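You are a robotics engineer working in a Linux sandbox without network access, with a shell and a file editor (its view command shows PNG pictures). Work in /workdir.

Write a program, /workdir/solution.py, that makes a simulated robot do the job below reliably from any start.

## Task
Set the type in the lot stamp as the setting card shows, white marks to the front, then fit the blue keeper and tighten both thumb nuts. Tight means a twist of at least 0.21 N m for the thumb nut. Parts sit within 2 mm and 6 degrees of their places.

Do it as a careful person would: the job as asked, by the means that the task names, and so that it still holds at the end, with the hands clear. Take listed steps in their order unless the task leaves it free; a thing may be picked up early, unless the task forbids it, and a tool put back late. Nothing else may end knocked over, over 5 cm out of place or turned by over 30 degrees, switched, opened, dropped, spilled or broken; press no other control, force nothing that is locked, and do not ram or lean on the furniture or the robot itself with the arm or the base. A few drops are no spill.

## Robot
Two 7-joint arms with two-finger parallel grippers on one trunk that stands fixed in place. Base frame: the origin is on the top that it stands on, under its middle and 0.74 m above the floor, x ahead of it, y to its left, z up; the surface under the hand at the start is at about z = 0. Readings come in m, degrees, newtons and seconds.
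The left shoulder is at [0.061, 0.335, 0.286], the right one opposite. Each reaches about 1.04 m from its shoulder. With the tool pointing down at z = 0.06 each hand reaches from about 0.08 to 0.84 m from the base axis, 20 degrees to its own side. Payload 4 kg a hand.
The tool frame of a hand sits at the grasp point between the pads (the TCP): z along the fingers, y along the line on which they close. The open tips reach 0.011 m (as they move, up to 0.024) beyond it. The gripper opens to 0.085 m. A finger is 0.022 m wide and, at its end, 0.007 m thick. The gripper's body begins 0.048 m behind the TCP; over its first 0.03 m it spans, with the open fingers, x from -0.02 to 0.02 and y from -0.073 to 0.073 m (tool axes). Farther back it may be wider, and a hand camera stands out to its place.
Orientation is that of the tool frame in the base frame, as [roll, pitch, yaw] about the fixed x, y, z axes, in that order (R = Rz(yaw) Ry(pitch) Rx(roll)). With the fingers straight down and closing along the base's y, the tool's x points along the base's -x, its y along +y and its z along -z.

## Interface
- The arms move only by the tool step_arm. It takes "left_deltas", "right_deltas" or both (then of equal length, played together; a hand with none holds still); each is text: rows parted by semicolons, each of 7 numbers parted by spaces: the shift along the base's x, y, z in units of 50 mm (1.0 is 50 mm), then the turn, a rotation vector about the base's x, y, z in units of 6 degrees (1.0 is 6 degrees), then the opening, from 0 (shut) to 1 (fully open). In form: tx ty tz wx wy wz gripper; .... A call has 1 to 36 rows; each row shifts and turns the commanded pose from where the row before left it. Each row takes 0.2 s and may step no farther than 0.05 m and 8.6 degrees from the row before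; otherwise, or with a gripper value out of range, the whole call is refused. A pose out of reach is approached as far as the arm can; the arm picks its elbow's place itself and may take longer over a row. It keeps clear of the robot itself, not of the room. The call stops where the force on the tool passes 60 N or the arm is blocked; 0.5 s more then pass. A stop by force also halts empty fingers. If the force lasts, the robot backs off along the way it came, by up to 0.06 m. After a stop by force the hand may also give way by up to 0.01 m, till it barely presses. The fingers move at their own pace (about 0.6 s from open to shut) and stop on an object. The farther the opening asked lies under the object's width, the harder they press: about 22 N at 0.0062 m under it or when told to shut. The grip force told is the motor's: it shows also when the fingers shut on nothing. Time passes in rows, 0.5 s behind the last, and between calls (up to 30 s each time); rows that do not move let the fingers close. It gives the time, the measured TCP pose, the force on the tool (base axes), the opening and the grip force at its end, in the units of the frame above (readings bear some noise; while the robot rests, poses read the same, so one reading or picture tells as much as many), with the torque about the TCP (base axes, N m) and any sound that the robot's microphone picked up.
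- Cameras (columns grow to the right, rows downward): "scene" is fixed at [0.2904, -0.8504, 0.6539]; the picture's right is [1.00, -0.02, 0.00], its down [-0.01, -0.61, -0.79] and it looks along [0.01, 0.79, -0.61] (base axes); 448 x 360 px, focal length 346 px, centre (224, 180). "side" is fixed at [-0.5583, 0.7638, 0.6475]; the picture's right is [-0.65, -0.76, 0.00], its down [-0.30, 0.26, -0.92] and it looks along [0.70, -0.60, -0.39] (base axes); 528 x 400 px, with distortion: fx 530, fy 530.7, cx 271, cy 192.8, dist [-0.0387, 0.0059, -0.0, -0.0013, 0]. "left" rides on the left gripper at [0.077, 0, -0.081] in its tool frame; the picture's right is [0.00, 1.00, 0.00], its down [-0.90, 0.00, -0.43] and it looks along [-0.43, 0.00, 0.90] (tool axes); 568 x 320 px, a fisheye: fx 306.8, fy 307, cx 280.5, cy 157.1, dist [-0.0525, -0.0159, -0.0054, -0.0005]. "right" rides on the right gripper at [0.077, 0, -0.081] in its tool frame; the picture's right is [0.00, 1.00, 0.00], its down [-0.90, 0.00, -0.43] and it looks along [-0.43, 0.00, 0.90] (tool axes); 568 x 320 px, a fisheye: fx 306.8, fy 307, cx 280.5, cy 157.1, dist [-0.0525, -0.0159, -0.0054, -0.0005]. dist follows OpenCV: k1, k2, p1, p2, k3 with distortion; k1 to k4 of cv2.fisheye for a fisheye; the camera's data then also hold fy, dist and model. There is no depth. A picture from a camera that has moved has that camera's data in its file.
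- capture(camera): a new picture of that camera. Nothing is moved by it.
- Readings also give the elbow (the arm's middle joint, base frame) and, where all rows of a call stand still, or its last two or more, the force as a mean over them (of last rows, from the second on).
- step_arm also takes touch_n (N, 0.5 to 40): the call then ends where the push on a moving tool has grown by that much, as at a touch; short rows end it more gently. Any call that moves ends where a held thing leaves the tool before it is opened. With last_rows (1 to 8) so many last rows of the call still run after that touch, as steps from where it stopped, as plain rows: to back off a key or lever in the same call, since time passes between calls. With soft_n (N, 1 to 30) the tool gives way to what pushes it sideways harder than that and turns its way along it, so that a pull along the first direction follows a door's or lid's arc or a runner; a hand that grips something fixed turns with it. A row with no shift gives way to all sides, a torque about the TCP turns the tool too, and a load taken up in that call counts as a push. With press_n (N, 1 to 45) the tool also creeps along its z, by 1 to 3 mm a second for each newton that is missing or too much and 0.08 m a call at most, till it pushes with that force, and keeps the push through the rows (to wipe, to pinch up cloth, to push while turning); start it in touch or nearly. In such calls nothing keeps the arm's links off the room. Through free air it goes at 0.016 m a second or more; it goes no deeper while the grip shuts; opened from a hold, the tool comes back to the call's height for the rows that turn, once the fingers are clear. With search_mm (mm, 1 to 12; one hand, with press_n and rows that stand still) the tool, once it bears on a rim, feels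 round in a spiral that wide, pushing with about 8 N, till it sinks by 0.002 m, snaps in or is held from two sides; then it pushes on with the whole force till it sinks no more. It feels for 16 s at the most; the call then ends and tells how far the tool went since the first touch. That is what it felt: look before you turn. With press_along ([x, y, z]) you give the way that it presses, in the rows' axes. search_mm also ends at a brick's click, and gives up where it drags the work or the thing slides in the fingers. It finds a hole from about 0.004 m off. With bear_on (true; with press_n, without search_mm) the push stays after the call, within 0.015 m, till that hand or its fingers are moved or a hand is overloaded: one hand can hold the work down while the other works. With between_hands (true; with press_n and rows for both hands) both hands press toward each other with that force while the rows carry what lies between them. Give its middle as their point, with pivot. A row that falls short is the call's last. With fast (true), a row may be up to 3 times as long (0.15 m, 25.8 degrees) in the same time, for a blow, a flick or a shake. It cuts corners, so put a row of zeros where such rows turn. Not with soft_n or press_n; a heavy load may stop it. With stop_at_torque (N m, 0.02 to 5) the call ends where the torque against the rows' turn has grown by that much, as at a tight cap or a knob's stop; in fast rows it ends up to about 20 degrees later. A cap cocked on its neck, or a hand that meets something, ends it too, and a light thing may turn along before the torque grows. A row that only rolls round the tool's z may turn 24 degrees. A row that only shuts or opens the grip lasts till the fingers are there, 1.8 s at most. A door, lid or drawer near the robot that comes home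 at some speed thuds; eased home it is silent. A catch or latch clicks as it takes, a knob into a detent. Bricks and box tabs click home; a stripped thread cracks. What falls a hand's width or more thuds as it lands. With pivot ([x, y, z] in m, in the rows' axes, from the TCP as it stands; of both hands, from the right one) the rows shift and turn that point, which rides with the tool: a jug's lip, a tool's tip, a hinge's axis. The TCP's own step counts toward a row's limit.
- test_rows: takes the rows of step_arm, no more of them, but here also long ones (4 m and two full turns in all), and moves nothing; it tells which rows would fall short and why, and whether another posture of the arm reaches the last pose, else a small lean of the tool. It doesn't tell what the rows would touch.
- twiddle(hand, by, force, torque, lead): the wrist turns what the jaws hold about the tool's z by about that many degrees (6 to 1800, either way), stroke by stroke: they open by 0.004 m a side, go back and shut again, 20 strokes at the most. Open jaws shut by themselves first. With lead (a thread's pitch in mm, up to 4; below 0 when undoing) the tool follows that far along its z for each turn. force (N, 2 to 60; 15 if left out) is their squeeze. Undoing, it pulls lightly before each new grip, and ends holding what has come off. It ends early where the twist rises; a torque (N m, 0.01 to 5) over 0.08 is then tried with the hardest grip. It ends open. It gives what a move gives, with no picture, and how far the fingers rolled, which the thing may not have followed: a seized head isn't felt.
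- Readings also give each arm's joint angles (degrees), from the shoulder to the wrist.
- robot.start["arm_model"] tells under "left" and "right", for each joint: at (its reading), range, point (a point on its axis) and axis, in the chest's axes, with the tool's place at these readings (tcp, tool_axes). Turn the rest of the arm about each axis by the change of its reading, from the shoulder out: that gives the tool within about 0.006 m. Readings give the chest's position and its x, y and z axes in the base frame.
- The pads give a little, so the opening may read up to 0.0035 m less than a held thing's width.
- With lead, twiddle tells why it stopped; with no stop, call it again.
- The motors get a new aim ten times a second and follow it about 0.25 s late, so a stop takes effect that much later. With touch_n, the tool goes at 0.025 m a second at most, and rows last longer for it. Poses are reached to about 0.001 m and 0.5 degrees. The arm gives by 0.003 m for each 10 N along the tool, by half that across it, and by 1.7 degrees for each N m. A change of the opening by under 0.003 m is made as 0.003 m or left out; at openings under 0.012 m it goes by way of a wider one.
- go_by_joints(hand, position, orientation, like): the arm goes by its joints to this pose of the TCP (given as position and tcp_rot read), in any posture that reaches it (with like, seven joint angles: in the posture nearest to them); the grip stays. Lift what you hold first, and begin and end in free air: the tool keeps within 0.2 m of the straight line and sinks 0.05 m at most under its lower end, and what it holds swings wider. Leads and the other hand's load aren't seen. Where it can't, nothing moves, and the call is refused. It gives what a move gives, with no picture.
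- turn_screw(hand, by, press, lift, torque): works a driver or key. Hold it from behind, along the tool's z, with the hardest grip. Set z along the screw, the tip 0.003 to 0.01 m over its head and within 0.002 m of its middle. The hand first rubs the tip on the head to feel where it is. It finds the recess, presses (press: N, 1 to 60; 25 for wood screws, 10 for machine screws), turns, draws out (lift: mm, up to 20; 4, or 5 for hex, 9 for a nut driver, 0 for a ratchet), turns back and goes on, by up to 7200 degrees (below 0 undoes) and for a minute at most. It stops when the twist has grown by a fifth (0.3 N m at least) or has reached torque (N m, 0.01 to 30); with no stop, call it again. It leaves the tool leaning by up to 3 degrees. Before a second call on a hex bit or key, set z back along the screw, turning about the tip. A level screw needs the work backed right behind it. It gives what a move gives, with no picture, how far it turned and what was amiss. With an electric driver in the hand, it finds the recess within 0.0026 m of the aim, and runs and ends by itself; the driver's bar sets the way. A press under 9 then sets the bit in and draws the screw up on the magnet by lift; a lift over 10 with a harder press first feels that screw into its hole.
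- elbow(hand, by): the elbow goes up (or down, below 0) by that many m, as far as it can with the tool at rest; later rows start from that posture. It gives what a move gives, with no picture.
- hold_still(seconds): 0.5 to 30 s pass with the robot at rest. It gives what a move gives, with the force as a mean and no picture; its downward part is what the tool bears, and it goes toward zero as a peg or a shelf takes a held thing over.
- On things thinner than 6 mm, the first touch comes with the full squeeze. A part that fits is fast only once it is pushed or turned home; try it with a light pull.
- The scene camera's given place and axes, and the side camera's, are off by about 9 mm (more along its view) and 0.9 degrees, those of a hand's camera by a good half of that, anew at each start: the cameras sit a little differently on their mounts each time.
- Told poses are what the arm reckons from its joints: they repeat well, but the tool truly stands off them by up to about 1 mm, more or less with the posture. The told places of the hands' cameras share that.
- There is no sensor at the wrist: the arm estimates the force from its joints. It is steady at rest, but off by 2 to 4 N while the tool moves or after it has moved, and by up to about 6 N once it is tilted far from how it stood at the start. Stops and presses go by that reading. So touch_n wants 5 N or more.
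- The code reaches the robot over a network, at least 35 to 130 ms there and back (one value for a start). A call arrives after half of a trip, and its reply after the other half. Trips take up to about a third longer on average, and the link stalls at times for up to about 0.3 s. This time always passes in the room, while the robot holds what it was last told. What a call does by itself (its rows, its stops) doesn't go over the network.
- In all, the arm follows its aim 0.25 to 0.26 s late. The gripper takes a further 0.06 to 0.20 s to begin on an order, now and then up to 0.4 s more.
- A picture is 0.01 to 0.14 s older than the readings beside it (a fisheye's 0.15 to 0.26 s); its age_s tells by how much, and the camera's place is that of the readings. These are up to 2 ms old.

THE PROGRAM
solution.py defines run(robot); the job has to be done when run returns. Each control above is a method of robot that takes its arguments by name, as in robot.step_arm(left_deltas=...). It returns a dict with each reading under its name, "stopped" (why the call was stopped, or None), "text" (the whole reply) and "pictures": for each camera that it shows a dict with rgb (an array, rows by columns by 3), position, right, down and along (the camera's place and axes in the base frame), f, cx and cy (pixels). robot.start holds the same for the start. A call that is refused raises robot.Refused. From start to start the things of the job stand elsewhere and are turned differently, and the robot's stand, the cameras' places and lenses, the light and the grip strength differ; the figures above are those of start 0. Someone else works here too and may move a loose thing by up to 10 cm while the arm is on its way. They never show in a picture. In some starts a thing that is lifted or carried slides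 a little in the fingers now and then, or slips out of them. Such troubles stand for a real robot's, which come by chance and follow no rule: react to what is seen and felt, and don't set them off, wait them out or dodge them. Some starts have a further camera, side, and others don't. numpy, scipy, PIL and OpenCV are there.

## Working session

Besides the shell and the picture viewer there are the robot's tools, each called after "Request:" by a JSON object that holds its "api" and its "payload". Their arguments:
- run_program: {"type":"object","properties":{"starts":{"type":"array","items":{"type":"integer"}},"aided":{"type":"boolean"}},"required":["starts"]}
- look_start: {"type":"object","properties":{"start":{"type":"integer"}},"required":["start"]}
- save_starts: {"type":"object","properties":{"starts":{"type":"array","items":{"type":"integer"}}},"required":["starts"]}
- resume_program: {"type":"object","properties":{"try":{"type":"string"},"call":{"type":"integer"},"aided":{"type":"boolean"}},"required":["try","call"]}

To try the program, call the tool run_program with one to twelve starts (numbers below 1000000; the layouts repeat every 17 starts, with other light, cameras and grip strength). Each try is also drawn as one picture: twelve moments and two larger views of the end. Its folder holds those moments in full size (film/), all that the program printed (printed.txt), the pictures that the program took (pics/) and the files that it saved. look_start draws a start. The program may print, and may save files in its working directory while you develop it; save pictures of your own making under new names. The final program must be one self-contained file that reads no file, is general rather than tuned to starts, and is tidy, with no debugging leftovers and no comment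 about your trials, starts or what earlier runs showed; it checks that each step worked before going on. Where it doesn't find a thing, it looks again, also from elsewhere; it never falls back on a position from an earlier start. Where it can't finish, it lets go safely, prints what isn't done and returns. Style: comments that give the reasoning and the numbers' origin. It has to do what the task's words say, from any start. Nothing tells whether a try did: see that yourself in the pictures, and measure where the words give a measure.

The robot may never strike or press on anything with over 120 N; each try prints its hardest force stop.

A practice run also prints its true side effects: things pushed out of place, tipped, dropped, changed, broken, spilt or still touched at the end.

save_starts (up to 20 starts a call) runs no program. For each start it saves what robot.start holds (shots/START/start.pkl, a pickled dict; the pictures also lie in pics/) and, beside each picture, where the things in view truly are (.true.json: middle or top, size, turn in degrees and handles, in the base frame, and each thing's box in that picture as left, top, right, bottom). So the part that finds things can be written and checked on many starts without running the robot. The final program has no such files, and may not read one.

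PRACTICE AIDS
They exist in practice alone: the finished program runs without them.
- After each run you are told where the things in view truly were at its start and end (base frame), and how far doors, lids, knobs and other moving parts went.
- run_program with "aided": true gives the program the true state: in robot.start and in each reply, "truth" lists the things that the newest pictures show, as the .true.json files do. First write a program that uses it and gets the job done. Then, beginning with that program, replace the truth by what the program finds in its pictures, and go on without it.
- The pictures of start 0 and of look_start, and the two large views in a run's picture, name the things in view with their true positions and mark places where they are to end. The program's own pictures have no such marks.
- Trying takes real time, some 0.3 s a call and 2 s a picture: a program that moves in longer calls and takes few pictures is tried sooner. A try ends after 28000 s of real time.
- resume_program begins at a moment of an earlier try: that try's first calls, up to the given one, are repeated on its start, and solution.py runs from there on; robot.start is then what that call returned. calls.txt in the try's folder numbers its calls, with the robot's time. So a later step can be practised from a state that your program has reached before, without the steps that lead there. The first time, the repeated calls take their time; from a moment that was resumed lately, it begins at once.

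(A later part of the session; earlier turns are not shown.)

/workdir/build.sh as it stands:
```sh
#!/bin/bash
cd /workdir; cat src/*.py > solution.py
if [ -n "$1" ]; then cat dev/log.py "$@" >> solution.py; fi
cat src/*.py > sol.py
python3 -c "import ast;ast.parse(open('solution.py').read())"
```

```bash
cd /workdir && cat src/70_job.py
```

```text
# --------------------------------------------------------------------------
# Keeping track of the parts
# --------------------------------------------------------------------------

def close_look(room, part, frame):
    """A picture of the place where a part would be at frame; None if there is no taking one."""
    sides = (FRONT, BACK) if part.shape is KEEPER else (RIGHT, FRONT, LEFT, BACK)
    return observe(room, carry(frame, part.shape.middle), 0.2, sides, (0, 15, -15))


def is_at(room, part, frame, view, within, spread=loose(0.003, 0.003, yaw=4)):
    """Whether a view shows the part within so much of a frame; if so, that is noted."""
    last, part.frame = part.frame, frame
    if view and confirm(room, part, view, spread=spread) and apart(part.frame, frame) < within:
        room.note(part, part.frame)
        return True
    part.frame = last
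    return False


def fit_chase(room, frame, view, others=()):
    """The chase's frame by a view, and its support."""
    _, shape, inside = room.chase_looks(frame)
    # Its edges lie close together, so several short searches are safer than a long one.
    fits = [fit(shape, levelled(frame) @ shift(x, y), [view], loose(0.003, 0.003, yaw=1.5),
                (3, 2, 1.5), [*others, *inside])
            for x, y in itertools.product((0, -0.002, 0.002), repeat=2)]
    return max(fits, key=lambda result: result[1])


def locate_chase(room):
    """From a close picture that has both its ends, which is given back; None if it does not
    show. A look from higher up comes in between if the chase has gone far."""
    strays = [thing for thing in room.things if thing.shape in COLOURS and thing not in room.fitted]
    for distance in (0.24, 0.44, 0.27):
        point = carry(room.chase.frame, (0, 0, CHASE_TOP))
        view = observe(room, point, distance, (FRONT, BACK), (-15, 0, 15))
        if view is None:
            continue
        outline, guesses = room.chase_looks(room.chase.frame)[0], chase_guesses(room, [view])
        guesses += [fit(outline, frame, [view], loose(0.01, 0.01, yaw=3), (10, 6))[0]
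                    for frame in guesses]
        frame, support = max((fit_chase(room, guess, view, strays) for guess in guesses),
                             key=lambda result: result[1])
        if support > 0.5:
            room.move_chase(frame)
            if distance < 0.3:
                return view
    return None


def relocate(room, part):
    """Find a part that has been moved or dropped, searching outward from where it last was."""
    room.forget(part)
    room.overview, last, tried = [], pose(part.middle), []
    shapes = (SPACER, NUT) if part.shape in (SPACER, NUT) else (part.shape,)

    def finder(views):
        # Two pictures are needed to tell how high a thing lies.
        leads = sightings(room, views, part.shape) if len(views) > 1 else []
        leads = [(strength - 0.25 * apart(place, last), place) for strength, place in leads
                 if all(apart(place, other) > 0.012 for other in tried)]
        # A new picture costs less than a close look at a faint lead.
        for _, place in sorted(leads, key=lambda lead: -lead[0])[:2]:
            tried.append(place)
            found = study(room, shapes, place)
            if found and found.shape is part.shape:
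                return found
        return None

    x, y, _ = carry(inverse(room.chase.frame), part.middle)
    stations = [(x - 0.05, y - 0.03), (x + 0.05, y + 0.03)]
    stations += sorted(STATIONS, key=lambda station: np.hypot(station[0] - x, station[1] - y))
    room.note(part, search(room, f"the {part.name} again", finder, stations).frame)
    part.tumbled, part.set_aside = part.shape is TYPE, False


# --------------------------------------------------------------------------
# Taking and setting parts
# --------------------------------------------------------------------------

TOUCH = 6.0     # N; the force reading drifts by up to 4 N on the move
HOME = 10.0     # N with which a part is pushed to the end of its way
STUCK = 15.0    # N: a pull that no loose part needs
LEAD = 0.00125  # of the studs' M8 thread
# N m: a nut that has come down; the 0.21 asked for and a margin; what a strong grip can give.
SNUG, PROOF, FIRM = 0.15, 0.24, 0.35

# A part's final frame in the chase's, and the heights at which its underside meets the rim
# of its seat and at which it comes to rest there; a nut has its thread still to go from that.
Seat = collections.namedtuple("Seat", "name frame rim rest")
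SEATS = ([Seat(f"pocket {number}", shift(x, 0, POCKET_FLOOR), CHASE_TOP, POCKET_FLOOR)
          for number, x in enumerate(POCKETS, 1)]
         + [Seat("the keeper", shift(z=BOSS_TOP), STUD_TOP, BOSS_TOP)]
         + [Seat(f"the {side} thumb nut", shift(x, 0, KEEPER_TOP), STUD_TOP, 0.062)
            for side, x in zip(("left", "right"), STUDS)])


def reach_round(move):
    """Bring the open jaws down round the part."""
    arm, part, (grasp, width) = move.arm, move.part, move.grasp
    arm.grip = width + SLACK
    # A change of posture takes the hand high up, which is no place to risk a slip.
    crossings = arm.crossings(overhead(move.pick), overhead(move.place))
    arm.travel(overhead(move.pick), [move.pick], [[*way, move.place] for way in crossings])
    if not confirm(arm.room, part, arm.look()):
        arm.dead_ends.append(move.pick)
        raise Trouble(f"the {part.name} is not in its place")
    pick = part.frame @ grasp
    tips = carry(pick, [(x, 0, tip_reach(width)) for x in (-PAD_HALF, PAD_HALF)])
    arm.go([drawn_back(pick, part.shape.span(part.frame)[1] - tips[:, 2].min() + 0.006)])
    if arm.feel([pick], TOUCH, 0.003):
        arm.dead_ends.append(pick)
        raise Trouble(f"the fingers met something at the {part.name}")
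    # Seen between the fingers, the part's place is free of the arm's own error.
    view = arm.look()
    confirm(arm.room, part, view, (3, 2, 1.5))
    part.face = face_of(view, part.frame)


def lift(move):
    """Grip the part that is between the jaws, and lift it clear."""
    arm, part, (grasp, width) = move.arm, move.part, move.grasp
    offset, spin = difference(inverse(grasp), inverse(arm.tool) @ part.frame)
    arm.set_grip(0.0)
    # The pads' give makes the opening read up to 3.5 mm short.
    if not -0.0035 < arm.opening - width < 0.0018:
        arm.dead_ends.append(move.pick)
        raise Trouble(f"the fingers did not close on the {part.name}")
    # The jaws centre the part and square it to themselves; the rest stays as it was.
    arm.load, arm.hold = part, advance(inverse(grasp), offset * (1, 0, 1), spin * (0, 1, 0))
    arm.load_width, arm.load_origin = arm.opening, part.frame
    arm.room.forget(part)
    if arm.feel([drawn_back(arm.aim, 0.015)], STUCK, 0.004):
        raise Trouble(f"the {part.name} does not come free")
    check_grip(arm)
    arm.go([overhead(arm.aim)], stride=0.015)
    check_grip(arm)


def check_grip(arm):
    # The nut's knurl alone makes a difference of 1.2 mm.
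    if abs(arm.opening - arm.load_width) > 0.0015:
        raise Trouble(f"the {arm.load.name} has slipped")


def sight_load(arm, view):
    """Measure where the held part sits in the fingers."""
    room, part = arm.room, arm.load
    check_grip(arm)
    expected, others = view.tool @ arm.hold, [room.chase, *room.fitted]
    if part.shape is TYPE:
        # Between dark pads and over its own shadow, its edges are too faint to go by.
        frame, score = follow_face(part.face, expected, view)
    else:
        pads = view.tool @ shift(z=tip_reach(arm.opening) - 0.005)
        frame, support = fit(part.shape, expected, [view], loose(0.001, 0.0005, 0, 0, 0.5, 0.5),
                             (3, 2, 1.5), others, pads)
        # As with type, what looks like a marked shift along the pads may be a slide downward.
        if apart(frame, expected) > 0.001 or support < 0.6:
            slid, merit = max((fit(part.shape, shift(z=-slide) @ expected, [view],
                                   loose(0.0001, 0.0005, 0.002, 0, 1, 0.5), (3, 2, 1.5), others,
                                   pads) for slide in np.arange(0, 0.011, 0.002)),
                              key=lambda result: result[1])
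            if merit > support - 0.05 and slid[2, 3] < expected[2, 3] - 0.001:
                frame = slid
        score = likeness(part, frame, [view], others)
    if score < 0.5 or lean(frame) > 6:
        raise Trouble(f"the {part.name} has shifted in the fingers")
    arm.hold = inverse(view.tool) @ frame


def sight_seat(arm, view, seat):
    """Measure the chase in the picture that shows the held part too: that takes out the arm's
    own error. Under the keeper too little of it shows, and a nut has only its stud to go by."""
    room, part = arm.room, arm.load
    if part.shape is NUT:
        offset = find_stud(view, room.chase.frame @ levelled(seat.frame))
        frame = None if offset is None else pose(offset) @ room.chase.frame
    elif part.shape is KEEPER:
        frame = room.chase.frame
    else:
        held = Thing(part.shape, view.tool @ arm.hold)
        frame, support = fit_chase(room, room.chase.frame, view, [held])
        frame = frame if support > 0.4 else None
    if frame is None:
        raise Trouble("the chase is not in its place")
    room.move_chase(frame)


def wiggle(arm, radius):
    """Press lightly while going out to a small circle, twice round it and back in."""
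    count = np.arange(25)
    size = np.minimum(1, np.minimum(count / 8, (24 - count) / 3))
    angle = count * np.pi / 4
    # The hand also turns to and fro, by what moves the keeper's holes half that far.
    path = np.column_stack([np.cos(angle), np.sin(angle), np.zeros((25, 3)),
                            np.sin(0.6 * angle) / (2 * STUDS[1])]) * radius * size[:, None]
    arm.play([*np.diff(path, axis=0), *np.zeros((4, 6))], press_n=8, press_along=[0, 0, -1])


def insert(move, seat):
    """Bring the held part down into its seat."""
    arm, part, room = move.arm, move.part, move.arm.room
    final = inverse(room.chase.frame) @ move.goal

    def target(level):
        return room.chase.frame @ at_height(final, level) @ inverse(arm.hold)

    def is_in():
        check_grip(arm)
        return (arm.tool @ arm.hold)[2, 3] - room.chase.frame[2, 3] < (seat.rim + seat.rest) / 2

    arm.travel(overhead(move.place), [move.place])
    view = arm.look()
    sight_load(arm, view)
    sight_seat(arm, view, seat)
    for radius in (0.0014, 0.0028):
        arm.go([target(seat.rim + 0.004)], stride=0.01)
        view = arm.look()
        sight_load(arm, view)
        if part.shape is not NUT:    # which now hides its stud
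            sight_seat(arm, view, seat)
        arm.feel([target(seat.rim + 0.002), target(seat.rest - 0.005)], HOME)
        if is_in():
            return
        wiggle(arm, radius)
        if is_in():
            arm.feel([shift(z=-0.012) @ arm.tool], HOME)
            return
    raise Trouble(f"the {part.name} does not go into its place")


def let_go(arm, frame):
    arm.room.note(arm.load, frame)
    arm.load = None


def release(arm, frame):
    """Open the jaws and draw them up off the part, which should then rest at frame."""
    let_go(arm, frame)
    arm.set_grip(min(arm.load_width + SLACK + 0.002, FULL_OPENING))
    arm.go([drawn_back(arm.aim, 0.03)], stride=0.008)


def put_down(arm, goal):
    """Put the held part on the bench. It may hang lower in the fingers than is known, by up
    to the 25 mm that the pads cover, so it is carried that much higher and lowered by feel."""
    place = goal @ inverse(arm.hold)
    arm.go([drawn_back(arm.aim, max(LOW + 0.025 - arm.aim[2, 3], 0))], stride=0.015)
    arm.travel(drawn_back(overhead(place), 0.025), [place])
    arm.go([drawn_back(place, 0.025)], stride=0.015)
    arm.feel([drawn_back(place, -0.004)], TOUCH)
    release(arm, goal)


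def sight_nut(room, nut, view):
    """Find how far down its stud a nut is; tells whether it is on the stud at all. One view
    cannot tell height from a shift, but turning the nut has centred the jaws on it."""
    others = room.around(nut)
    frame, support = max((fit(NUT, levelled(view.tool, z), [view], loose(0.0005, 0.0005, 0.003),
                              (3, 2, 1.5), others) for z in KEEPER_TOP + np.arange(-2, 6) * 0.002),
                         key=lambda result: result[1])
    if support < 0.5 or likeness(nut, frame, [view], others) < 0.5:
        return False
    nut.frame = at_height(nut.frame, max(frame[2, 3], room.chase.frame[2, 3] + KEEPER_TOP))
    return True


def twist(arm, nut, degrees, torque):
    """Turn the nut that is between the jaws; tells whether it resisted with that torque."""
    stopped = arm.call("twiddle", by=degrees, lead=1000 * LEAD, torque=torque)["stopped"]
    arm.grip = arm.opening
    if stopped and "torque" not in stopped:
        raise Trouble(f"the nut could not be turned: {stopped}")
    if not sight_nut(arm.room, nut, arm.look()):
        raise Trouble("the nut is not on its stud")
    # The hand follows the lead even if the pads slip, so it is brought back to the nut's height.
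    grip_level = (nut.frame @ setting_grasps(NUT)[0].tool)[2, 3]
    arm.go([pointing_down(at_height(arm.aim, grip_level)[:3, 3], arm.aim)], stride=0.003)
    return bool(stopped)


def tighten(arm, nut):
    """Run the nut that is between the jaws down its stud, and make it tight."""
    def to_go():
        return nut.frame[2, 3] - arm.room.chase.frame[2, 3] - KEEPER_TOP

    # A call has time for about 900 degrees.
    if not any(twist(arm, nut, min(360 * to_go() / LEAD + 240, 900), SNUG) for _ in range(8)):
        raise Trouble("the nut does not come down")
    if to_go() > 0.0025:
        raise Trouble("the nut binds before it is down")
    # The torque's reading chatters, so it must stop the turn twice. A weak grip slips on the
    # knurl before that, yet each stroke adds a little; then a lesser torque is the proof.
    firm = 0
    for _ in range(6):
        firm += twist(arm, nut, 60, FIRM)
        if firm == 2:
            break
    if not firm and not any(twist(arm, nut, 60, PROOF) for _ in range(3)):
        raise Trouble("the nut does not get tight")
    arm.go([drawn_back(arm.aim, 0.03)], stride=0.008)


def free_hand(arm):
    """Put down whatever the hand still holds, and get clear of the bench."""
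    room, part = arm.room, arm.load
    if part is not None:
        part.frame = arm.tool @ arm.hold
        # Jaws that have lost their hold take a moment to shut.
        arm.load = None
        arm.set_grip(0.0)
        arm.load = part if arm.opening > 0.006 else None
    if arm.load is None:
        if arm.grip == 0:
            arm.set_grip(min(arm.opening + SLACK, FULL_OPENING))
    elif norm((part.frame - arm.load_origin)[:3, 3]) < 0.02:
        # It has barely left its place, and goes back there.
        arm.feel([drawn_back(arm.aim, -0.02)], TOUCH)
        release(arm, arm.load_origin)
    else:
        arm.go([overhead(arm.aim, 0)], stride=0.01, strict=False)
        part.frame = arm.tool @ arm.hold
        grasp = Grasp(inverse(arm.hold), arm.opening)
        # An upright part is stood on the bench; any other gets back the attitude that it had.
        stance = on_bench(part.shape, np.eye(4) if lean(part.frame) < 10 else arm.load_origin)
        move = cheapest([Move(arm, part, grasp, spot @ stance, rank / 20)
                         for rank, spot in enumerate(free_spots(room, part))])
        if move is None:
            raise Trouble(f"there is no place to put the {part.name} down")
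        put_down(arm, move.goal)
    arm.go([overhead(arm.aim, 0)], stride=0.01, strict=False)


# --------------------------------------------------------------------------
# The job
# --------------------------------------------------------------------------

def next_move(room, part, seat):
    """The best move towards its seat for a part, and whether it leads straight there."""
    goal, ready = room.chase.frame @ seat.frame, lean(part.frame) < 10 and not part.tumbled
    direct = direct_move(room, part, goal) if ready else None
    move = direct or detour(room, part, goal)
    if move is None:
        # Ways that have failed get another chance.
        for arm in room.arms:
            arm.dead_ends = []
        raise Trouble(f"there is no way to take the {part.name}")
    return move, direct is not None


def advance_part(room, part, seat):
    """Make one move with a part; tells whether it is then fitted."""
    if part.shape is KEEPER:
        locate_chase(room)
    if part.tumbled and lean(part.frame) < 10:
        views = []
        find_front(room, part, views)
        if views and resemblance(part.glyph, part.frame, views) < 0.5:
            relocate(room, part)
    move, direct = next_move(room, part, seat)
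    arm, on_stud = move.arm, direct and part.shape is NUT and apart(part.frame, move.goal) < 0.006
    reach_round(move)
    if on_stud:
        tighten(arm, part)
        return True
    lift(move)
    if not direct:
        put_down(arm, move.goal)
        part.set_aside = True
        return False
    insert(move, seat)
    if part.shape is NUT:
        let_go(arm, room.chase.frame @ at_height(seat.frame, seat.rest))
        tighten(arm, part)
        return True
    release(arm, room.chase.frame @ seat.frame)
    if not confirm(room, part, arm.look(), (3, 2, 1.5), loose(0.0005, 0.0005, yaw=0.5)):
        raise Trouble(f"the {part.name} is not in its seat")
    return True


def is_seated(room, part, seat):
    """Whether a new picture shows the part in its seat, or a nut anywhere on its thread."""
    view = close_look(room, part, room.chase.frame @ seat.frame)
    if view is None:
        return False
    # From one posture of the arm to another, things seem to shift by up to 3 mm. So the chase
    # is measured in the same picture, unless the keeper may be hiding it.
    if part.shape is KEEPER:
        return is_at(room, part, room.chase.frame @ seat.frame, view, 0.005)
    frame, support = fit_chase(room, room.chase.frame, view,
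                               [Thing(part.shape, room.chase.frame @ seat.frame)])
    room.move_chase(frame if support > 0.4 else room.chase.frame)
    heights, rise = ((0.002, 0.006), 0.004) if part.shape is NUT else ((0,), 0)
    return any(is_at(room, part, shift(z=z) @ room.chase.frame @ seat.frame, view, 0.002,
                     loose(0.0007, 0.0007, rise, yaw=1)) for z in heights)


def recover(room, part, seat, origin):
    """After a failure: free the hand and find the part; tells whether it is then fitted."""
    for _ in range(2):
        # A part that has slipped once may well fall while it is being put down.
        try:
            free_hand(room.worker)
            break
        except Trouble as trouble:
            print(f"While freeing the hand: {trouble}.")
    else:
        raise Trouble("the hand cannot be freed")
    locate_chase(room)
    if apart(part.frame, room.chase.frame @ seat.frame) < 0.03 and is_seated(room, part, seat):
        return part.shape is not NUT    # which has still to be tightened
    last = part.frame if part in room.things else origin
    if apart(part.frame, last) > 0.03 or not is_at(room, part, last,
                                                   close_look(room, part, last), 0.01):
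        relocate(room, part)
    return False


def install(room, part, seat):
    """Get a part into its seat, by way of the bench if it needs a new grasp."""
    for arm in room.arms:
        arm.dead_ends = []
    for _ in range(12):
        origin = part.frame
        try:
            fitted = advance_part(room, part, seat)
        except Trouble as trouble:
            print(f"Trying again for {seat.name}: {trouble}.")
            fitted = recover(room, part, seat, origin)
        if fitted:
            room.fitted[part] = seat.frame
            room.move_chase(room.chase.frame)
            return
    raise Trouble(f"the {part.name} could not be fitted")


def check_row(room):
    """Every piece must show its sign, and its white mark must be to the front."""
    def is_right(part):
        return likeness(part, part.frame, views, [room.chase]) > 0.4 and (
            part.shape is SPACER or marking(part.frame, views, [room.chase]) > 0)

    views = [locate_chase(room)]
    if views[0] is None:
        raise Trouble("cannot find the chase again")
    for part, seat in zip(room.fitted, SEATS):
        if not is_right(part):
            views += filter(None, [observe(room, part.middle, 0.17, (FRONT,), (-25, -12, 0))])
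            if not is_right(part):
                raise Trouble(f"{seat.name} does not show what the card asks for")


def run(robot):
    room = Room(robot)
    try:
        for part, seat in zip(survey(room), SEATS):
            if part.shape is KEEPER:
                check_row(room)
            install(room, part, seat)
        print("The stamp is set, the keeper is on and both nuts are tight.")
    except Trouble as trouble:
        left = ", ".join(seat.name for seat in SEATS[len(room.fitted):])
        print(f"Stopped, because {trouble}. Not done: {left}.")
    for arm in room.arms:
        try:
            free_hand(arm)
            arm.go([at_height(arm.aim, max(arm.aim[2, 3], 0.18))], strict=False)
        except Trouble as trouble:
            print(f"The {arm.name} hand is not clear: {trouble}.")
```

```bash
cd /workdir && cat dev/trace.py dev/log.py && cat dry.py mock.py && cat sm.sh
```

```text
import time as _time
_R=[None]
def _t(): return '%6.1f #%d'%(_R[0].readings['time'],_R[0].robot.n)
def _c(F):
    F=inverse(_R[0].chase.frame)@F; return '(%.1f %.1f %.1f|%.1f %.1f)'%(*(F[:3,3]*1000),heading(F),lean(F))
def _six(F): return '(%.1f %.1f %.1f|%.1f %.1f %.1f)'%(*(F[:3,3]*1000),*np.degrees(difference(np.eye(4),F)[1]))
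def _nm(s): return [k for k,v in globals().items() if v is s and k.isupper()][0]
_F=open('trace.txt','w')
def _p(*a): print(*a,file=_F,flush=True)
_print=print
def print(*a,**k):
    _print(*a,**k)
    if 'file' not in k and _R[0]: _p(_t(),'>>>',*a)
def _wrap(name,show,owner=None):
    f=getattr(owner,name) if owner else globals()[name]
    def g(*a,**k):
        try: r=f(*a,**k)
        except Trouble as e: _p(_t(),name,'TROUBLE',e); raise
        s=show(r,*a,**k)
        if s is not None: _p(_t(),name,s)
        return r
    if owner: setattr(owner,name,g)
    else: globals()[name]=g
_L={}
def _keep(key,i=None):
    def show(r,*a,**k): _L.setdefault(key,[]).append(r if i is None else r[i]); del _L[key][:-4]
    return show
def _last(key): v=_L.pop(key,[]); return key+' '+' '.join('%.2f'%x for x in v)
_wrap('fit',_keep('sup',1)); _wrap('likeness',_keep('like'))
_wrap('find_chase',lambda r,room:(room.chase.frame[:2,3].round(3),round(heading(room.chase.frame))))
_wrap('calibrate',lambda r,arm,c,v,*o:'%s n=%d sup %.2f %s'%(arm.name,len(v),r[1],(arm.mount_error[:3,3]*1000).round(1)))
_wrap('recognise',lambda r,sh,p,v,*a:(_L.clear(),'%s n=%d cov %.2f sup %.2f %s'%(_nm(r[0].shape),len(v),r[1],r[2],_c(r[0].frame)) if r[0] else 'None')[1])
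_wrap('sightings',lambda r,room,v,sh:'n=%d '%len(v)+' '.join('%.2f(%.0f %.0f %.0f)'%(s,*(inverse(room.chase.frame)@p)[:3,3]*1000) for s,p in r[:5]) if room.fitted or len(v)!=4 or not any(t.shape in(SPACER,NUT) for t in room.things) else None)
_wrap('find_stud',lambda r,v,top:'None' if r is None else (r@top[:3,:3]*1000).round(1))
_wrap('look_down',lambda r,room,p,*a:carry(inverse(room.chase.frame),p).round(2))
_wrap('find_keeper',lambda r,*a:_c(r))
_wrap('confirm',lambda r,room,p,*a,**k:'%s %s %s %s'%(r,_c(p.frame),_last('sup'),_last('like')))
_wrap('sight_load',lambda r,arm,*a:'%s hold %s %s %s'%(_c(arm.tool@arm.hold),_six(DOWN@arm.hold),_last('sup'),_last('like')))
_wrap('sight_seat',lambda r,arm,*a:'%s chase %s'%(_last('sup'),(*(_R[0].chase.frame[:2,3]*1000).round(1).tolist(),round(float(heading(_R[0].chase.frame)),2))))
_wrap('lift',lambda r,move:'hold %s w %.1f'%(_six(DOWN@move.arm.hold),move.arm.opening*1000))
_wrap('locate_chase',lambda r,room:'%s %s'%(_last('sup'),(*(_R[0].chase.frame[:2,3]*1000).round(1).tolist(),round(float(heading(_R[0].chase.frame)),2))))
_wrap('next_move',lambda r,room,part,seat:'== %s %s %s %d/%d %s'%(seat.name,part.name,r[0].arm.name,round(slant(r[0].pick)),round(slant(r[0].place)),'' if r[1] else 'DETOUR') if _R[0].fitted or seat is SEATS[0] or not r[1] or r[0].arm is not room.worker else None)
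_wrap('insert',lambda r,move,seat:'%s F %s'%(_c(move.arm.tool@move.arm.hold),move.arm.reading('force')))
_wrap('wiggle',lambda r,arm,R:'%s %s'%(R,_c(arm.tool@arm.hold)))
for _n in('reach_round','put_down','tighten','free_hand','relocate','install','recover','is_seated'): _wrap(_n,lambda r,*a,_n=_n,**k:None if _n in('reach_round','install') else r or '')
_wrap('call',lambda r,arm,c,**k:'%s %s %s %s'%(arm.name,c,(round(float(k["by"])),k["torque"],r.get('fingers rolled'),arm.reading('position')) if c=='twiddle' else '',r['stopped'] or ''),Arm)
_lsa=linear_sum_assignment
def linear_sum_assignment(S,maximize):
    a,b=_lsa(S,maximize=maximize); tot=S[a,b].sum(); m=[]
    for i,j in zip(a,b):
        S2=S.copy(); S2[i,j]=-9; x,y=_lsa(S2,maximize=True); m.append(tot-S2[x,y].sum())
    _p(_t(),'scores',S[a,b].round(2),'margins',np.round(m,2)); return a,b
_Room=Room
def Room(robot):
    _R[0]=_Room(_Log(robot)); return _R[0]
def _seat_name(p):
    x,y=carry(inverse(_R[0].chase.frame),p.frame[:3,3])[:2]
    try: return ('KPR??'[round((x-.216)/.042)] if x>0 else ('12345' if y<-.03 else '7CFGJ')[round((x+.384)/.042)])
    except IndexError: return '?'
_wrap('survey',lambda r,room:''.join('_' if p.shape is SPACER else _seat_name(p)+('' if p.frame[:3,0]@room.chase.frame[:3,0]>0 else '!') for p in r[:12]))
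_wrap('find_front',lambda r,room,p,v:'%s %.2f %s'%(_c(p.frame),marking(p.frame,v,room.around(p)),p.tumbled) if room.fitted or p.tumbled or marking(p.frame,v,room.around(p))<.09 or p.frame[:3,0]@room.chase.frame[:3,0]<0 else None)
_wrap('follow_face',_keep('like',1))
_wrap('sight_nut',lambda r,room,nut,v:'%s %s %s %s'%(r,_c(nut.frame),_last('sup'),_last('like')))
_wrap('check_row',lambda r,room:' '.join(_M))
_M=[]
_wrap('marking',lambda r,f,v,o:_M.append('%.2f'%r) if len(_R[0].fitted)==12 else None)


import pickle as _pickle
REPLAY=None
class _Log:
    def __init__(s, robot):
        s._r=robot; s.start=robot.start; s.Refused=robot.Refused; s.f=open('log.pkl','wb'); s.n=0; s.old=[]
        if REPLAY:
            f=open('/workdir/runs/%s/log.pkl'%REPLAY[0],'rb'); s.start=_pickle.load(f)[2]; n=0
            while n<REPLAY[1]:
                s.old.append(_pickle.load(f)); n+=not isinstance(s.old[-1][2],str)
        s.truth=s.start.get('truth')
        _pickle.dump(('start',{},s.start),s.f)
    def __getattr__(s,name):
        f=getattr(s._r,name)
        def call(**k):
            try:
                if s.old:
                    n,k,r=s.old.pop(0); assert n==name,('replay',s.n,n,name)
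                    if isinstance(r,str): raise s.Refused(r)
                else: r=f(**k)
            except s.Refused as e:
                _pickle.dump((name,k,str(e)),s.f); print('   REFUSED',name,e); raise
            s.n+=1; s.truth=r.get('truth',s.truth)
            _pickle.dump((name,k,r),s.f); s.f.flush(); return r
        return call
import sys,time,numpy as np,lay
from sol import *
from mock import Mock
SEAT={}
for row,(x0,y) in zip(('12345','7CFGJ','KPR'),((-.384,-.08),(-.384,.03),(.216,.03))):
    for i,c in enumerate(row): SEAT[c]=(x0+.042*i,y)
CARDS={0:(0.568,-0.075,-85)}
def world(n):
    m=Mock(n); room=Room(m); T=lay.truths(n); C=lay.chase_of(T)
    room.chase=Thing(CHASE,C,'chase'); room.things=[room.chase]+[Thing(HOLDER,C@shift(x,y),'holder') for x,y in((-.3,-.08),(-.3,.03),(.3,.03))]
    room.things+=[Thing(TYPE,C@shift(*SEAT[c],.008),c) for c in SEAT]
    room.walls=[Thing(Shape([((-2,.33,0),(2,1,2))]),C)]
    card=C@shift(0,.14)
    for t in T:
        F=flat(*t['centre'][:2],t['yaw'])
        if 'card' in t['name']: card=F@shift(0,-.0965)
        if 'nut' in t['name']: room.things.append(Thing(NUT,F,'nut'))
        if 'keeper' in t['name']: room.things.append(Thing(KEEPER,F,'keeper'))
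        if 'spacer' in t['name']:
            if t['tilt']==90: F=F@shift(z=.01)@turn(X,90)@shift(z=-.017)
            if t['tilt']==61: F=F@shift(z=.014)@turn(Y,-61)@shift(z=-.017)
            room.things.append(Thing(SPACER,F,'_'))
    room.walls.append(Thing(CARD,card@turn(X,62)))
    room.worker=room.arms[n!=10]
    for a in room.arms: a.calibrated=True
    return m,room
def do(m,room,part,goals,log):
    for k in range(4):
        t=time.time(); final=True
        mv=direct_move(room,part,goals)
        if mv is None: final=False; mv=detour(room,part)
        if mv is None: log.append(part.name+':NONE'); return
        a=mv.arm; log.append('%s:%s%d/%d%s'%(part.name,a.name[0],slant(mv.pick).round(),slant(mv.place).round(),'' if final else '*'))
        try:
            a.set_grip(.085); a.travel(overhead(mv.pick),[mv.pick]); a.set_grip(mv.grasp.width); a.go([mv.pick]); room.things.remove(part); a.load=part; a.hold=inverse(mv.grasp.tool)
            a.go([overhead(mv.pick)]); a.travel(overhead(mv.place),[mv.place]); a.go([mv.place]); a.load=None; part.frame=mv.goal; part.set_aside=True; room.things.append(part); a.go([overhead(mv.place)])
        except Trouble as e: log.append('TROUBLE(%s)'%e); a.load=None; return
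        if time.time()-t>8: log.append('[%ds]'%(time.time()-t))
        if final: return
if __name__=='__main__':
  for n in map(int,sys.argv[1:]):
    t=time.time(); m,room=world(n); C=room.chase.frame; log=[]; done=[]
    for a in room.arms: a.go([at_height(a.tool,.36)])
    for c,x in list(zip('1KRG_3452_7P',POCKETS))+[('keeper',0),('nut',-.122),('nut',.122)]:
        p=[t for t in room.things if t.name==c and t not in done][0]; done.append(p)
        G=C@shift(x,0,{'keeper':.046,'nut':.054}.get(c,.02))
        do(m,room,p,G,log)
    print(n,' '.join(log),'|',round(m.t),m.calls,round(m.least,3),m.bad,round(time.time()-t))
"""Kinematic stand-in built from the published arm model, for checking plans offline."""
import numpy as np,pickle
from sol import *
import lay
class Mock:
    class Refused(Exception): pass
    def __init__(s,n):
        s.start=lay.start(n); s.R=Room(s); s.arms={a.name:a for a in s.R.arms}
        s.q={k:a.joints for k,a in s.arms.items()}; s.w={k:.085 for k in s.q}; s.t=0; s.calls={}; s.least=1; s.bad=[]
    def cnt(s,k): s.calls[k]=s.calls.get(k,0)+1
    def reply(s,stopped=None):
        r={'time':s.t,'stopped':stopped,'text':''}
        for k,a in s.arms.items():
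            T,_,p=a.forward(s.q[k]); r[k+'_position']=T[:3,3].tolist(); r[k+'_tcp_rot']=Rotation.from_matrix(T[:3,:3]).as_euler('xyz',True).tolist()
            r[k+'_joint angles']=np.degrees(s.q[k]).round(2).tolist(); r[k+'_grip_width']=s.w[k]; r[k+'_elbow']=p[3]; r[k+'_force']=[0,0,0]
        return r
    def skel(s,k,q):
        T,_,p=s.arms[k].forward(q); P=[s.arms[k].foot,p[1],p[3],p[5],carry(T,(0,0,-.06))]
        return np.vstack([np.linspace(a,b,8) for a,b in zip(P,P[1:])]+[carry(T,[(.06,0,-.1)])])
    def gap(s,k,q):
        o='left' if k=='right' else 'right'
        return norm(s.skel(k,q)[:,None]-s.skel(o,s.q[o])[None],axis=2).min()-.095
    def sim(s,kw):
        k='left' if 'left_deltas' in kw else 'right'; a=s.arms[k]; T=a.forward(s.q[k])[0]; path=[]
        for r in kw[k+'_deltas'].split(';'):
            v=np.array(r.split(),float); T=advance(T,v[:3]*.05,np.radians(v[3:6]*6)); path.append(T)
        tr=a.follow(s.q[k],path)
        ok=tr is not None and (tr>a.limits[:,0]-.1*np.eye(7)[5]).all() and (tr<a.limits[:,1]).all()
        g=min(s.gap(k,q) for q in tr[::-2]) if ok else 0
        return k,tr,ok,g,len(path),v[6]
    def test_rows(s,**kw):
        s.cnt('test'); k,tr,ok,g,n,_=s.sim(kw); return {'text':'every row is in reach' if ok and g>.01 else 'fall short'}
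    def step_arm(s,**kw):
        s.cnt('step'); k,tr,ok,g,n,w=s.sim(kw); s.t+=n*.2+.5; s.w[k]=w*.085
        if not ok: s.bad.append('limit'); return s.reply('blocked')
        s.least=min(s.least,g); s.q[k]=tr[-1]; return s.reply()
    def hold_still(s,seconds): s.t+=seconds; return s.reply()
    def elbow(s,hand,by):
        s.cnt('elbow'); a=s.arms[hand]; q=s.q[hand]; T=a.forward(q)[0]
        for _ in range(60):
            _,J,p=a.forward(q); n=np.linalg.svd(J)[2][-1]
            c=[a.follow(q+d*.05*n,[T]) for d in(1,-1)]; c=[t[-1] for t in c if t is not None and (t[-1]>a.limits[:,0]).all() and (t[-1]<a.limits[:,1]).all()]
            c=[x for x in c if a.forward(x)[2][3,2]>p[3,2]+1e-5]
            if not c: break
            q=c[0]
        s.q[hand]=q; s.t+=3; return s.reply()
    def go_by_joints(s,hand,position,like,orientation):
        s.cnt('joints'); a=s.arms[hand]; tr=a.follow(np.radians(like),[pose(position,Rotation.from_euler('xyz',orientation,True).as_matrix())])
        if tr is None: raise s.Refused('no')
        s.q[hand]=tr[-1]; s.t+=5; return s.reply()
#!/bin/bash
# short summary of a batch
for r in runs/$1*; do echo "== $r"; grep -E "scores|survey|>>>|wiggle|DETOUR|find_front" $r/trace.txt | grep -v "stamp is set" | sed -E 's/scores \[[^]]*\]//' | cut -c1-150; grep -E "calibrate|check_row" $r/trace.txt | awk '/calibrate/{printf "%s %s ",$4,$7} /check_row/{m=9;for(i=4;i<=NF;i++)if($i<m)m=$i; printf "marks>=%s",m} END{print ""}'; grep twiddle $r/trace.txt | sed -E 's/.*twiddle \(([0-9.]*), ([0-9.]*), ([0-9.-]*),.*\)( the)?.*/\2:\3\4/; s/ the/!/; s/\.0//g; s/0\.//' | tr '\n' ' '; echo; done
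```

```bash
cd /workdir
./build.sh dev/trace.py
```

```text
(no output)
```

Request:
{"api": "run_program", "payload": {"starts": [23,26,29,25,27]}}

```text
start 23: the program ran to its end; ended at 1757 s after 962 calls; force stops 0; side effects: none; picture: runs/039_start23/film.png
truly, at the start (base frame, m): letter p type middle [0.405, -0.338, 0.027], turned -90.0 degrees; figure seven type middle [0.405, 0.304, 0.027], turned -90.0 degrees; brass spacer middle [0.482, -0.084, 0.017], turned -50.0 degrees; figure two type middle [0.295, 0.262, 0.027], turned -90.0 degrees; figure five type middle [0.295, 0.136, 0.027], turned -90.0 degrees; figure four type middle [0.295, 0.178, 0.027], turned -90.0 degrees; figure three type middle [0.295, 0.22, 0.027], turned -90.0 degrees; brass spacer middle [0.354, -0.323, 0.017], turned 102.0 degrees; letter g type middle [0.405, 0.178, 0.027], turned -90.0 degrees; letter r type middle [0.405, -0.38, 0.027], turned -90.0 degrees; letter k type middle [0.405, -0.296, 0.027], turned -90.0 degrees; figure one type middle [0.295, 0.304, 0.027], turned -90.0 degrees; keeper plate middle [0.246, -0.075, 0.004], turned -67.0 degrees; thumb nut middle [0.227, -0.248, 0.008], turned -115.0 degrees; thumb nut middle [0.215, -0.355, 0.008], turned -67.0 degrees; letter j type middle [0.405, 0.136, 0.027], turned -90.0 degrees
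truly, at the end (base frame, m): letter p type middle [0.405, -0.338, 0.027], turned -90.0 degrees; figure seven type middle [0.405, 0.304, 0.027], turned -90.0 degrees; brass spacer middle [0.482, -0.084, 0.017], turned -50.0 degrees; figure two type middle [0.295, 0.262, 0.027], turned -90.0 degrees; figure five type middle [0.292, 0.156, 0.023], turned -11.0 degrees; figure four type middle [0.375, -0.088, 0.039], turned -90.0 degrees; figure three type middle [0.375, -0.071, 0.039], turned -91.0 degrees; brass spacer middle [0.375, -0.055, 0.037], turned -90.0 degrees; letter g type middle [0.375, -0.037, 0.039], turned -90.0 degrees; letter r type middle [0.375, -0.02, 0.039], turned -90.0 degrees; letter k type middle [0.375, -0.003, 0.039], turned -90.0 degrees; figure one type middle [0.375, 0.014, 0.039], turned -90.0 degrees; keeper plate middle [0.246, -0.076, 0.004], turned -67.0 degrees; thumb nut middle [0.227, -0.248, 0.008], turned -115.0 degrees; thumb nut middle [0.215, -0.355, 0.008], turned -67.0 degrees; letter c type middle [0.405, 0.262, 0.027], turned -90.0 degrees
Trying again for pocket 4: the piece of type has slipped out of the fingers.
Trying again for pocket 4: the piece of type has slipped out of the fingers.
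Trying again for pocket 4: the piece of type has slipped out of the fingers.
Trying again for pocket 4: the piece of type has slipped out of the fingers.
Trying again for pocket 4: the piece of type has slipped out of the fingers.
Trying again for pocket 8: the piece of type has slipped out of the fingers.
Stopped, because cannot find the piece of type again. Not done: pocket 8, pocket 9, pocket 10, pocket 11, pocket 12, the keeper, the left thumb nut, the right thumb nut.

start 26: the program ran to its end; ended at 1294 s after 591 calls; force stops 0; side effects: none; picture: runs/039_start26/film.png
truly, at the start (base frame, m): letter p type middle [0.405, -0.238, 0.027], turned -90.0 degrees; figure seven type middle [0.405, 0.404, 0.027], turned -90.0 degrees; brass spacer middle [0.443, 0.013, 0.017], turned 113.0 degrees; figure two type middle [0.295, 0.362, 0.027], turned -90.0 degrees; figure five type middle [0.295, 0.236, 0.027], turned -90.0 degrees; figure four type middle [0.295, 0.278, 0.027], turned -90.0 degrees; figure three type middle [0.295, 0.32, 0.027], turned -90.0 degrees; brass spacer middle [0.284, -0.151, 0.017], turned 125.0 degrees; letter g type middle [0.405, 0.278, 0.027], turned -90.0 degrees; letter r type middle [0.405, -0.28, 0.027], turned -90.0 degrees; letter k type middle [0.405, -0.196, 0.027], turned -90.0 degrees; figure one type middle [0.295, 0.404, 0.027], turned -90.0 degrees; keeper plate middle [0.207, 0.044, 0.004], turned -70.0 degrees; thumb nut middle [0.234, -0.19, 0.008], turned -114.0 degrees; thumb nut middle [0.264, -0.269, 0.008], turned -61.0 degrees; setting card middle [0.619, -0.093, 0.133], turned -94.0 degrees
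truly, at the end (base frame, m): letter p type middle [0.375, -0.073, 0.039], turned -90.0 degrees; figure seven type middle [0.375, -0.057, 0.039], turned -90.0 degrees; brass spacer middle [0.375, 0.045, 0.037], turned -90.0 degrees; figure two type middle [0.375, -0.022, 0.039], turned -90.0 degrees; figure five type middle [0.375, -0.005, 0.039], turned -90.0 degrees; figure four type middle [0.375, 0.012, 0.039], turned -90.0 degrees; figure three type middle [0.375, 0.029, 0.039], turned -90.0 degrees; brass spacer middle [0.375, -0.039, 0.037], turned -90.0 degrees; letter g type middle [0.375, 0.063, 0.039], turned -90.0 degrees; letter r type middle [0.375, 0.08, 0.039], turned -90.0 degrees; letter k type middle [0.375, 0.097, 0.039], turned -91.0 degrees; figure one type middle [0.375, 0.114, 0.039], turned -90.0 degrees; keeper plate middle [0.375, 0.02, 0.05], turned 90.0 degrees; thumb nut middle [0.375, 0.142, 0.062], turned 136.0 degrees; thumb nut middle [0.375, -0.102, 0.062], turned -173.0 degrees; type chase middle [0.375, 0.02, 0.033], turned -90.0 degrees
Trying again for the keeper: the keeper has slipped out of the fingers.
The stamp is set, the keeper is on and both nuts are tight.

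start 29: the program ran to its end; ended at 1683 s after 768 calls; force stops 0; side effects: none; picture: runs/039_start29/film.png
truly, at the start (base frame, m): letter p type middle [0.355, -0.388, 0.027], turned -90.0 degrees; figure seven type middle [0.355, 0.254, 0.027], turned -90.0 degrees; brass spacer middle [0.448, -0.362, 0.017], turned -30.0 degrees; figure two type middle [0.245, 0.212, 0.027], turned -90.0 degrees; figure five type middle [0.245, 0.086, 0.027], turned -90.0 degrees; figure four type middle [0.245, 0.128, 0.027], turned -90.0 degrees; figure three type middle [0.245, 0.17, 0.027], turned -90.0 degrees; brass spacer middle [0.289, -0.546, 0.017], turned 105.0 degrees; letter g type middle [0.355, 0.128, 0.027], turned -90.0 degrees; letter r type middle [0.355, -0.43, 0.027], turned -90.0 degrees; letter k type middle [0.355, -0.346, 0.027], turned -90.0 degrees; figure one type middle [0.245, 0.254, 0.027], turned -90.0 degrees; keeper plate middle [0.165, -0.11, 0.004], turned -71.0 degrees; thumb nut middle [0.141, -0.287, 0.008], turned -118.0 degrees; thumb nut middle [0.217, -0.463, 0.008], turned -82.0 degrees; setting card middle [0.569, -0.12, 0.133], turned -93.0 degrees
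truly, at the end (base frame, m): letter p type middle [0.325, -0.223, 0.039], turned -90.0 degrees; figure seven type middle [0.325, -0.206, 0.039], turned -90.0 degrees; brass spacer middle [0.325, -0.104, 0.037], turned 90.0 degrees; figure two type middle [0.325, -0.172, 0.039], turned -90.0 degrees; figure five type middle [0.325, -0.155, 0.039], turned -90.0 degrees; figure four type middle [0.325, -0.138, 0.039], turned -90.0 degrees; figure three type middle [0.325, -0.121, 0.039], turned -90.0 degrees; brass spacer middle [0.325, -0.189, 0.037], turned 90.0 degrees; letter g type middle [0.325, -0.087, 0.039], turned -90.0 degrees; letter r type middle [0.325, -0.07, 0.039], turned -90.0 degrees; letter k type middle [0.325, -0.053, 0.039], turned -90.0 degrees; figure one type middle [0.325, -0.036, 0.039], turned -90.0 degrees; keeper plate middle [0.326, -0.129, 0.05], turned 90.0 degrees; thumb nut middle [0.325, -0.008, 0.062], turned -80.0 degrees; thumb nut middle [0.325, -0.252, 0.062], turned 171.0 degrees; type chase middle [0.325, -0.13, 0.033], turned -90.0 degrees
Trying again for pocket 10: the spacer has slipped out of the fingers.
Trying again for pocket 10: the fingers met something at the spacer.
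Trying again for the keeper: the keeper has slipped out of the fingers.
   REFUSED go_by_joints it found no way there; nothing moved
   REFUSED go_by_joints it found no way there; nothing moved
The stamp is set, the keeper is on and both nuts are tight.

start 25: the program ran to its end; ended at 1228 s after 723 calls; force stops 0; side effects: none; picture: runs/039_start25/film.png
truly, at the start (base frame, m): letter p type middle [0.405, -0.288, 0.027], turned -90.0 degrees; figure seven type middle [0.405, 0.354, 0.027], turned -90.0 degrees; brass spacer middle [0.534, -0.437, 0.017], turned -90.0 degrees; figure two type middle [0.295, 0.312, 0.027], turned -90.0 degrees; figure five type middle [0.295, 0.186, 0.027], turned -90.0 degrees; figure four type middle [0.295, 0.228, 0.027], turned -90.0 degrees; figure three type middle [0.295, 0.27, 0.027], turned -90.0 degrees; brass spacer middle [0.368, -0.213, 0.017], turned 92.0 degrees; letter g type middle [0.405, 0.228, 0.027], turned -90.0 degrees; letter r type middle [0.405, -0.33, 0.027], turned -90.0 degrees; letter k type middle [0.405, -0.246, 0.027], turned -90.0 degrees; figure one type middle [0.295, 0.354, 0.027], turned -90.0 degrees; keeper plate middle [0.24, -0.065, 0.004], turned -98.0 degrees; thumb nut middle [0.311, -0.262, 0.008], turned -87.0 degrees; thumb nut middle [0.242, -0.276, 0.008], turned -39.0 degrees; setting card middle [0.595, -0.121, 0.133], turned -82.0 degrees
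truly, at the end (base frame, m): letter p type middle [0.405, -0.288, 0.027], turned -90.0 degrees; figure seven type middle [0.405, 0.354, 0.027], turned -90.0 degrees; brass spacer middle [0.534, -0.437, 0.017], turned -90.0 degrees; figure two type middle [0.359, 0.183, 0.01], turned 113.0 degrees; figure five type middle [0.375, -0.055, 0.039], turned -91.0 degrees; figure four type middle [0.375, -0.038, 0.039], turned -90.0 degrees; figure three type middle [0.375, -0.021, 0.039], turned -90.0 degrees; brass spacer middle [0.375, -0.004, 0.037], turned -91.0 degrees; letter g type middle [0.375, 0.013, 0.039], turned -90.0 degrees; letter r type middle [0.375, 0.03, 0.039], turned -90.0 degrees; letter k type middle [0.375, 0.047, 0.039], turned -90.0 degrees; figure one type middle [0.375, 0.064, 0.039], turned -90.0 degrees; keeper plate middle [0.24, -0.065, 0.004], turned -98.0 degrees; thumb nut middle [0.311, -0.262, 0.008], turned -87.0 degrees; thumb nut middle [0.242, -0.276, 0.008], turned -39.0 degrees; letter j type middle [0.405, 0.186, 0.027], turned -90.0 degrees
Trying again for pocket 6: the piece of type has slipped.
Trying again for pocket 8: the piece of type has slipped.
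Trying again for pocket 8: the piece of type has slipped out of the fingers.
Trying again for pocket 9: the piece of type has slipped out of the fingers.
Trying again for pocket 9: the fingers did not close on the piece of type.
Trying again for pocket 9: the piece of type is not in its place.
Trying again for pocket 9: the fingers did not close on the piece of type.
Trying again for pocket 9: the fingers did not close on the piece of type.
Trying again for pocket 9: the fingers did not close on the piece of type.
Trying again for pocket 9: the piece of type is not in its place.
Trying again for pocket 9: the piece of type is not in its place.
Trying again for pocket 9: the fingers did not close on the piece of type.
Trying again for pocket 9: the fingers did not close on the piece of type.
Trying again for pocket 9: the piece of type is not in its place.
Trying again for pocket 9: the piece of type is not in its place.
Stopped, because the piece of type could not be fitted. Not done: pocket 9, pocket 10, pocket 11, pocket 12, the keeper, the left thumb nut, the right thumb nut.

start 27: the program ran to its end; ended at 1876 s after 836 calls; force stops 0; side effects: none; picture: runs/039_start27/film.png
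truly, at the start (base frame, m): letter p type middle [0.224, -0.066, 0.027], turned -135.0 degrees; figure seven type middle [0.678, 0.388, 0.027], turned -135.0 degrees; brass spacer middle [0.09, -0.063, 0.017], turned -131.0 degrees; figure two type middle [0.571, 0.436, 0.027], turned -135.0 degrees; figure five type middle [0.482, 0.347, 0.027], turned -135.0 degrees; figure four type middle [0.511, 0.377, 0.027], turned -135.0 degrees; figure three type middle [0.541, 0.406, 0.027], turned -135.0 degrees; brass spacer middle [0.12, -0.08, 0.01], turned 40.0 degrees; letter g type middle [0.589, 0.299, 0.027], turned -135.0 degrees; letter r type middle [0.194, -0.096, 0.027], turned -135.0 degrees; letter k type middle [0.254, -0.036, 0.027], turned -135.0 degrees; figure one type middle [0.6, 0.466, 0.027], turned -135.0 degrees; keeper plate middle [0.268, 0.386, 0.004], turned 9.0 degrees; thumb nut middle [0.211, 0.074, 0.008], turned -155.0 degrees; thumb nut middle [0.123, 0.069, 0.008], turned 55.0 degrees; setting card middle [0.49, -0.034, 0.133], turned -131.0 degrees
truly, at the end (base frame, m): letter p type middle [0.32, 0.072, 0.039], turned -136.0 degrees; figure seven type middle [0.332, 0.084, 0.039], turned -135.0 degrees; brass spacer middle [0.403, 0.156, 0.037], turned 45.0 degrees; figure two type middle [0.356, 0.108, 0.039], turned -135.0 degrees; figure five type middle [0.367, 0.12, 0.039], turned -134.0 degrees; figure four type middle [0.38, 0.132, 0.039], turned -135.0 degrees; figure three type middle [0.391, 0.144, 0.039], turned -135.0 degrees; brass spacer middle [0.343, 0.096, 0.037], turned 44.0 degrees; letter g type middle [0.416, 0.168, 0.039], turned -135.0 degrees; letter r type middle [0.427, 0.18, 0.039], turned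 -135.0 degrees; letter k type middle [0.44, 0.192, 0.039], turned -135.0 degrees; figure one type middle [0.451, 0.204, 0.039], turned -135.0 degrees; keeper plate middle [0.386, 0.138, 0.05], turned -135.0 degrees; thumb nut middle [0.299, 0.052, 0.062], turned 46.0 degrees; thumb nut middle [0.472, 0.224, 0.062], turned -105.0 degrees; type chase middle [0.385, 0.138, 0.033], turned -135.0 degrees
Trying again for pocket 9: the piece of type has slipped out of the fingers.
Trying again for pocket 11: the piece of type has slipped.
Trying again for pocket 11: the piece of type has slipped out of the fingers.
Trying again for pocket 11: the piece of type has slipped out of the fingers.
The stamp is set, the keeper is on and both nuts are tight.
```

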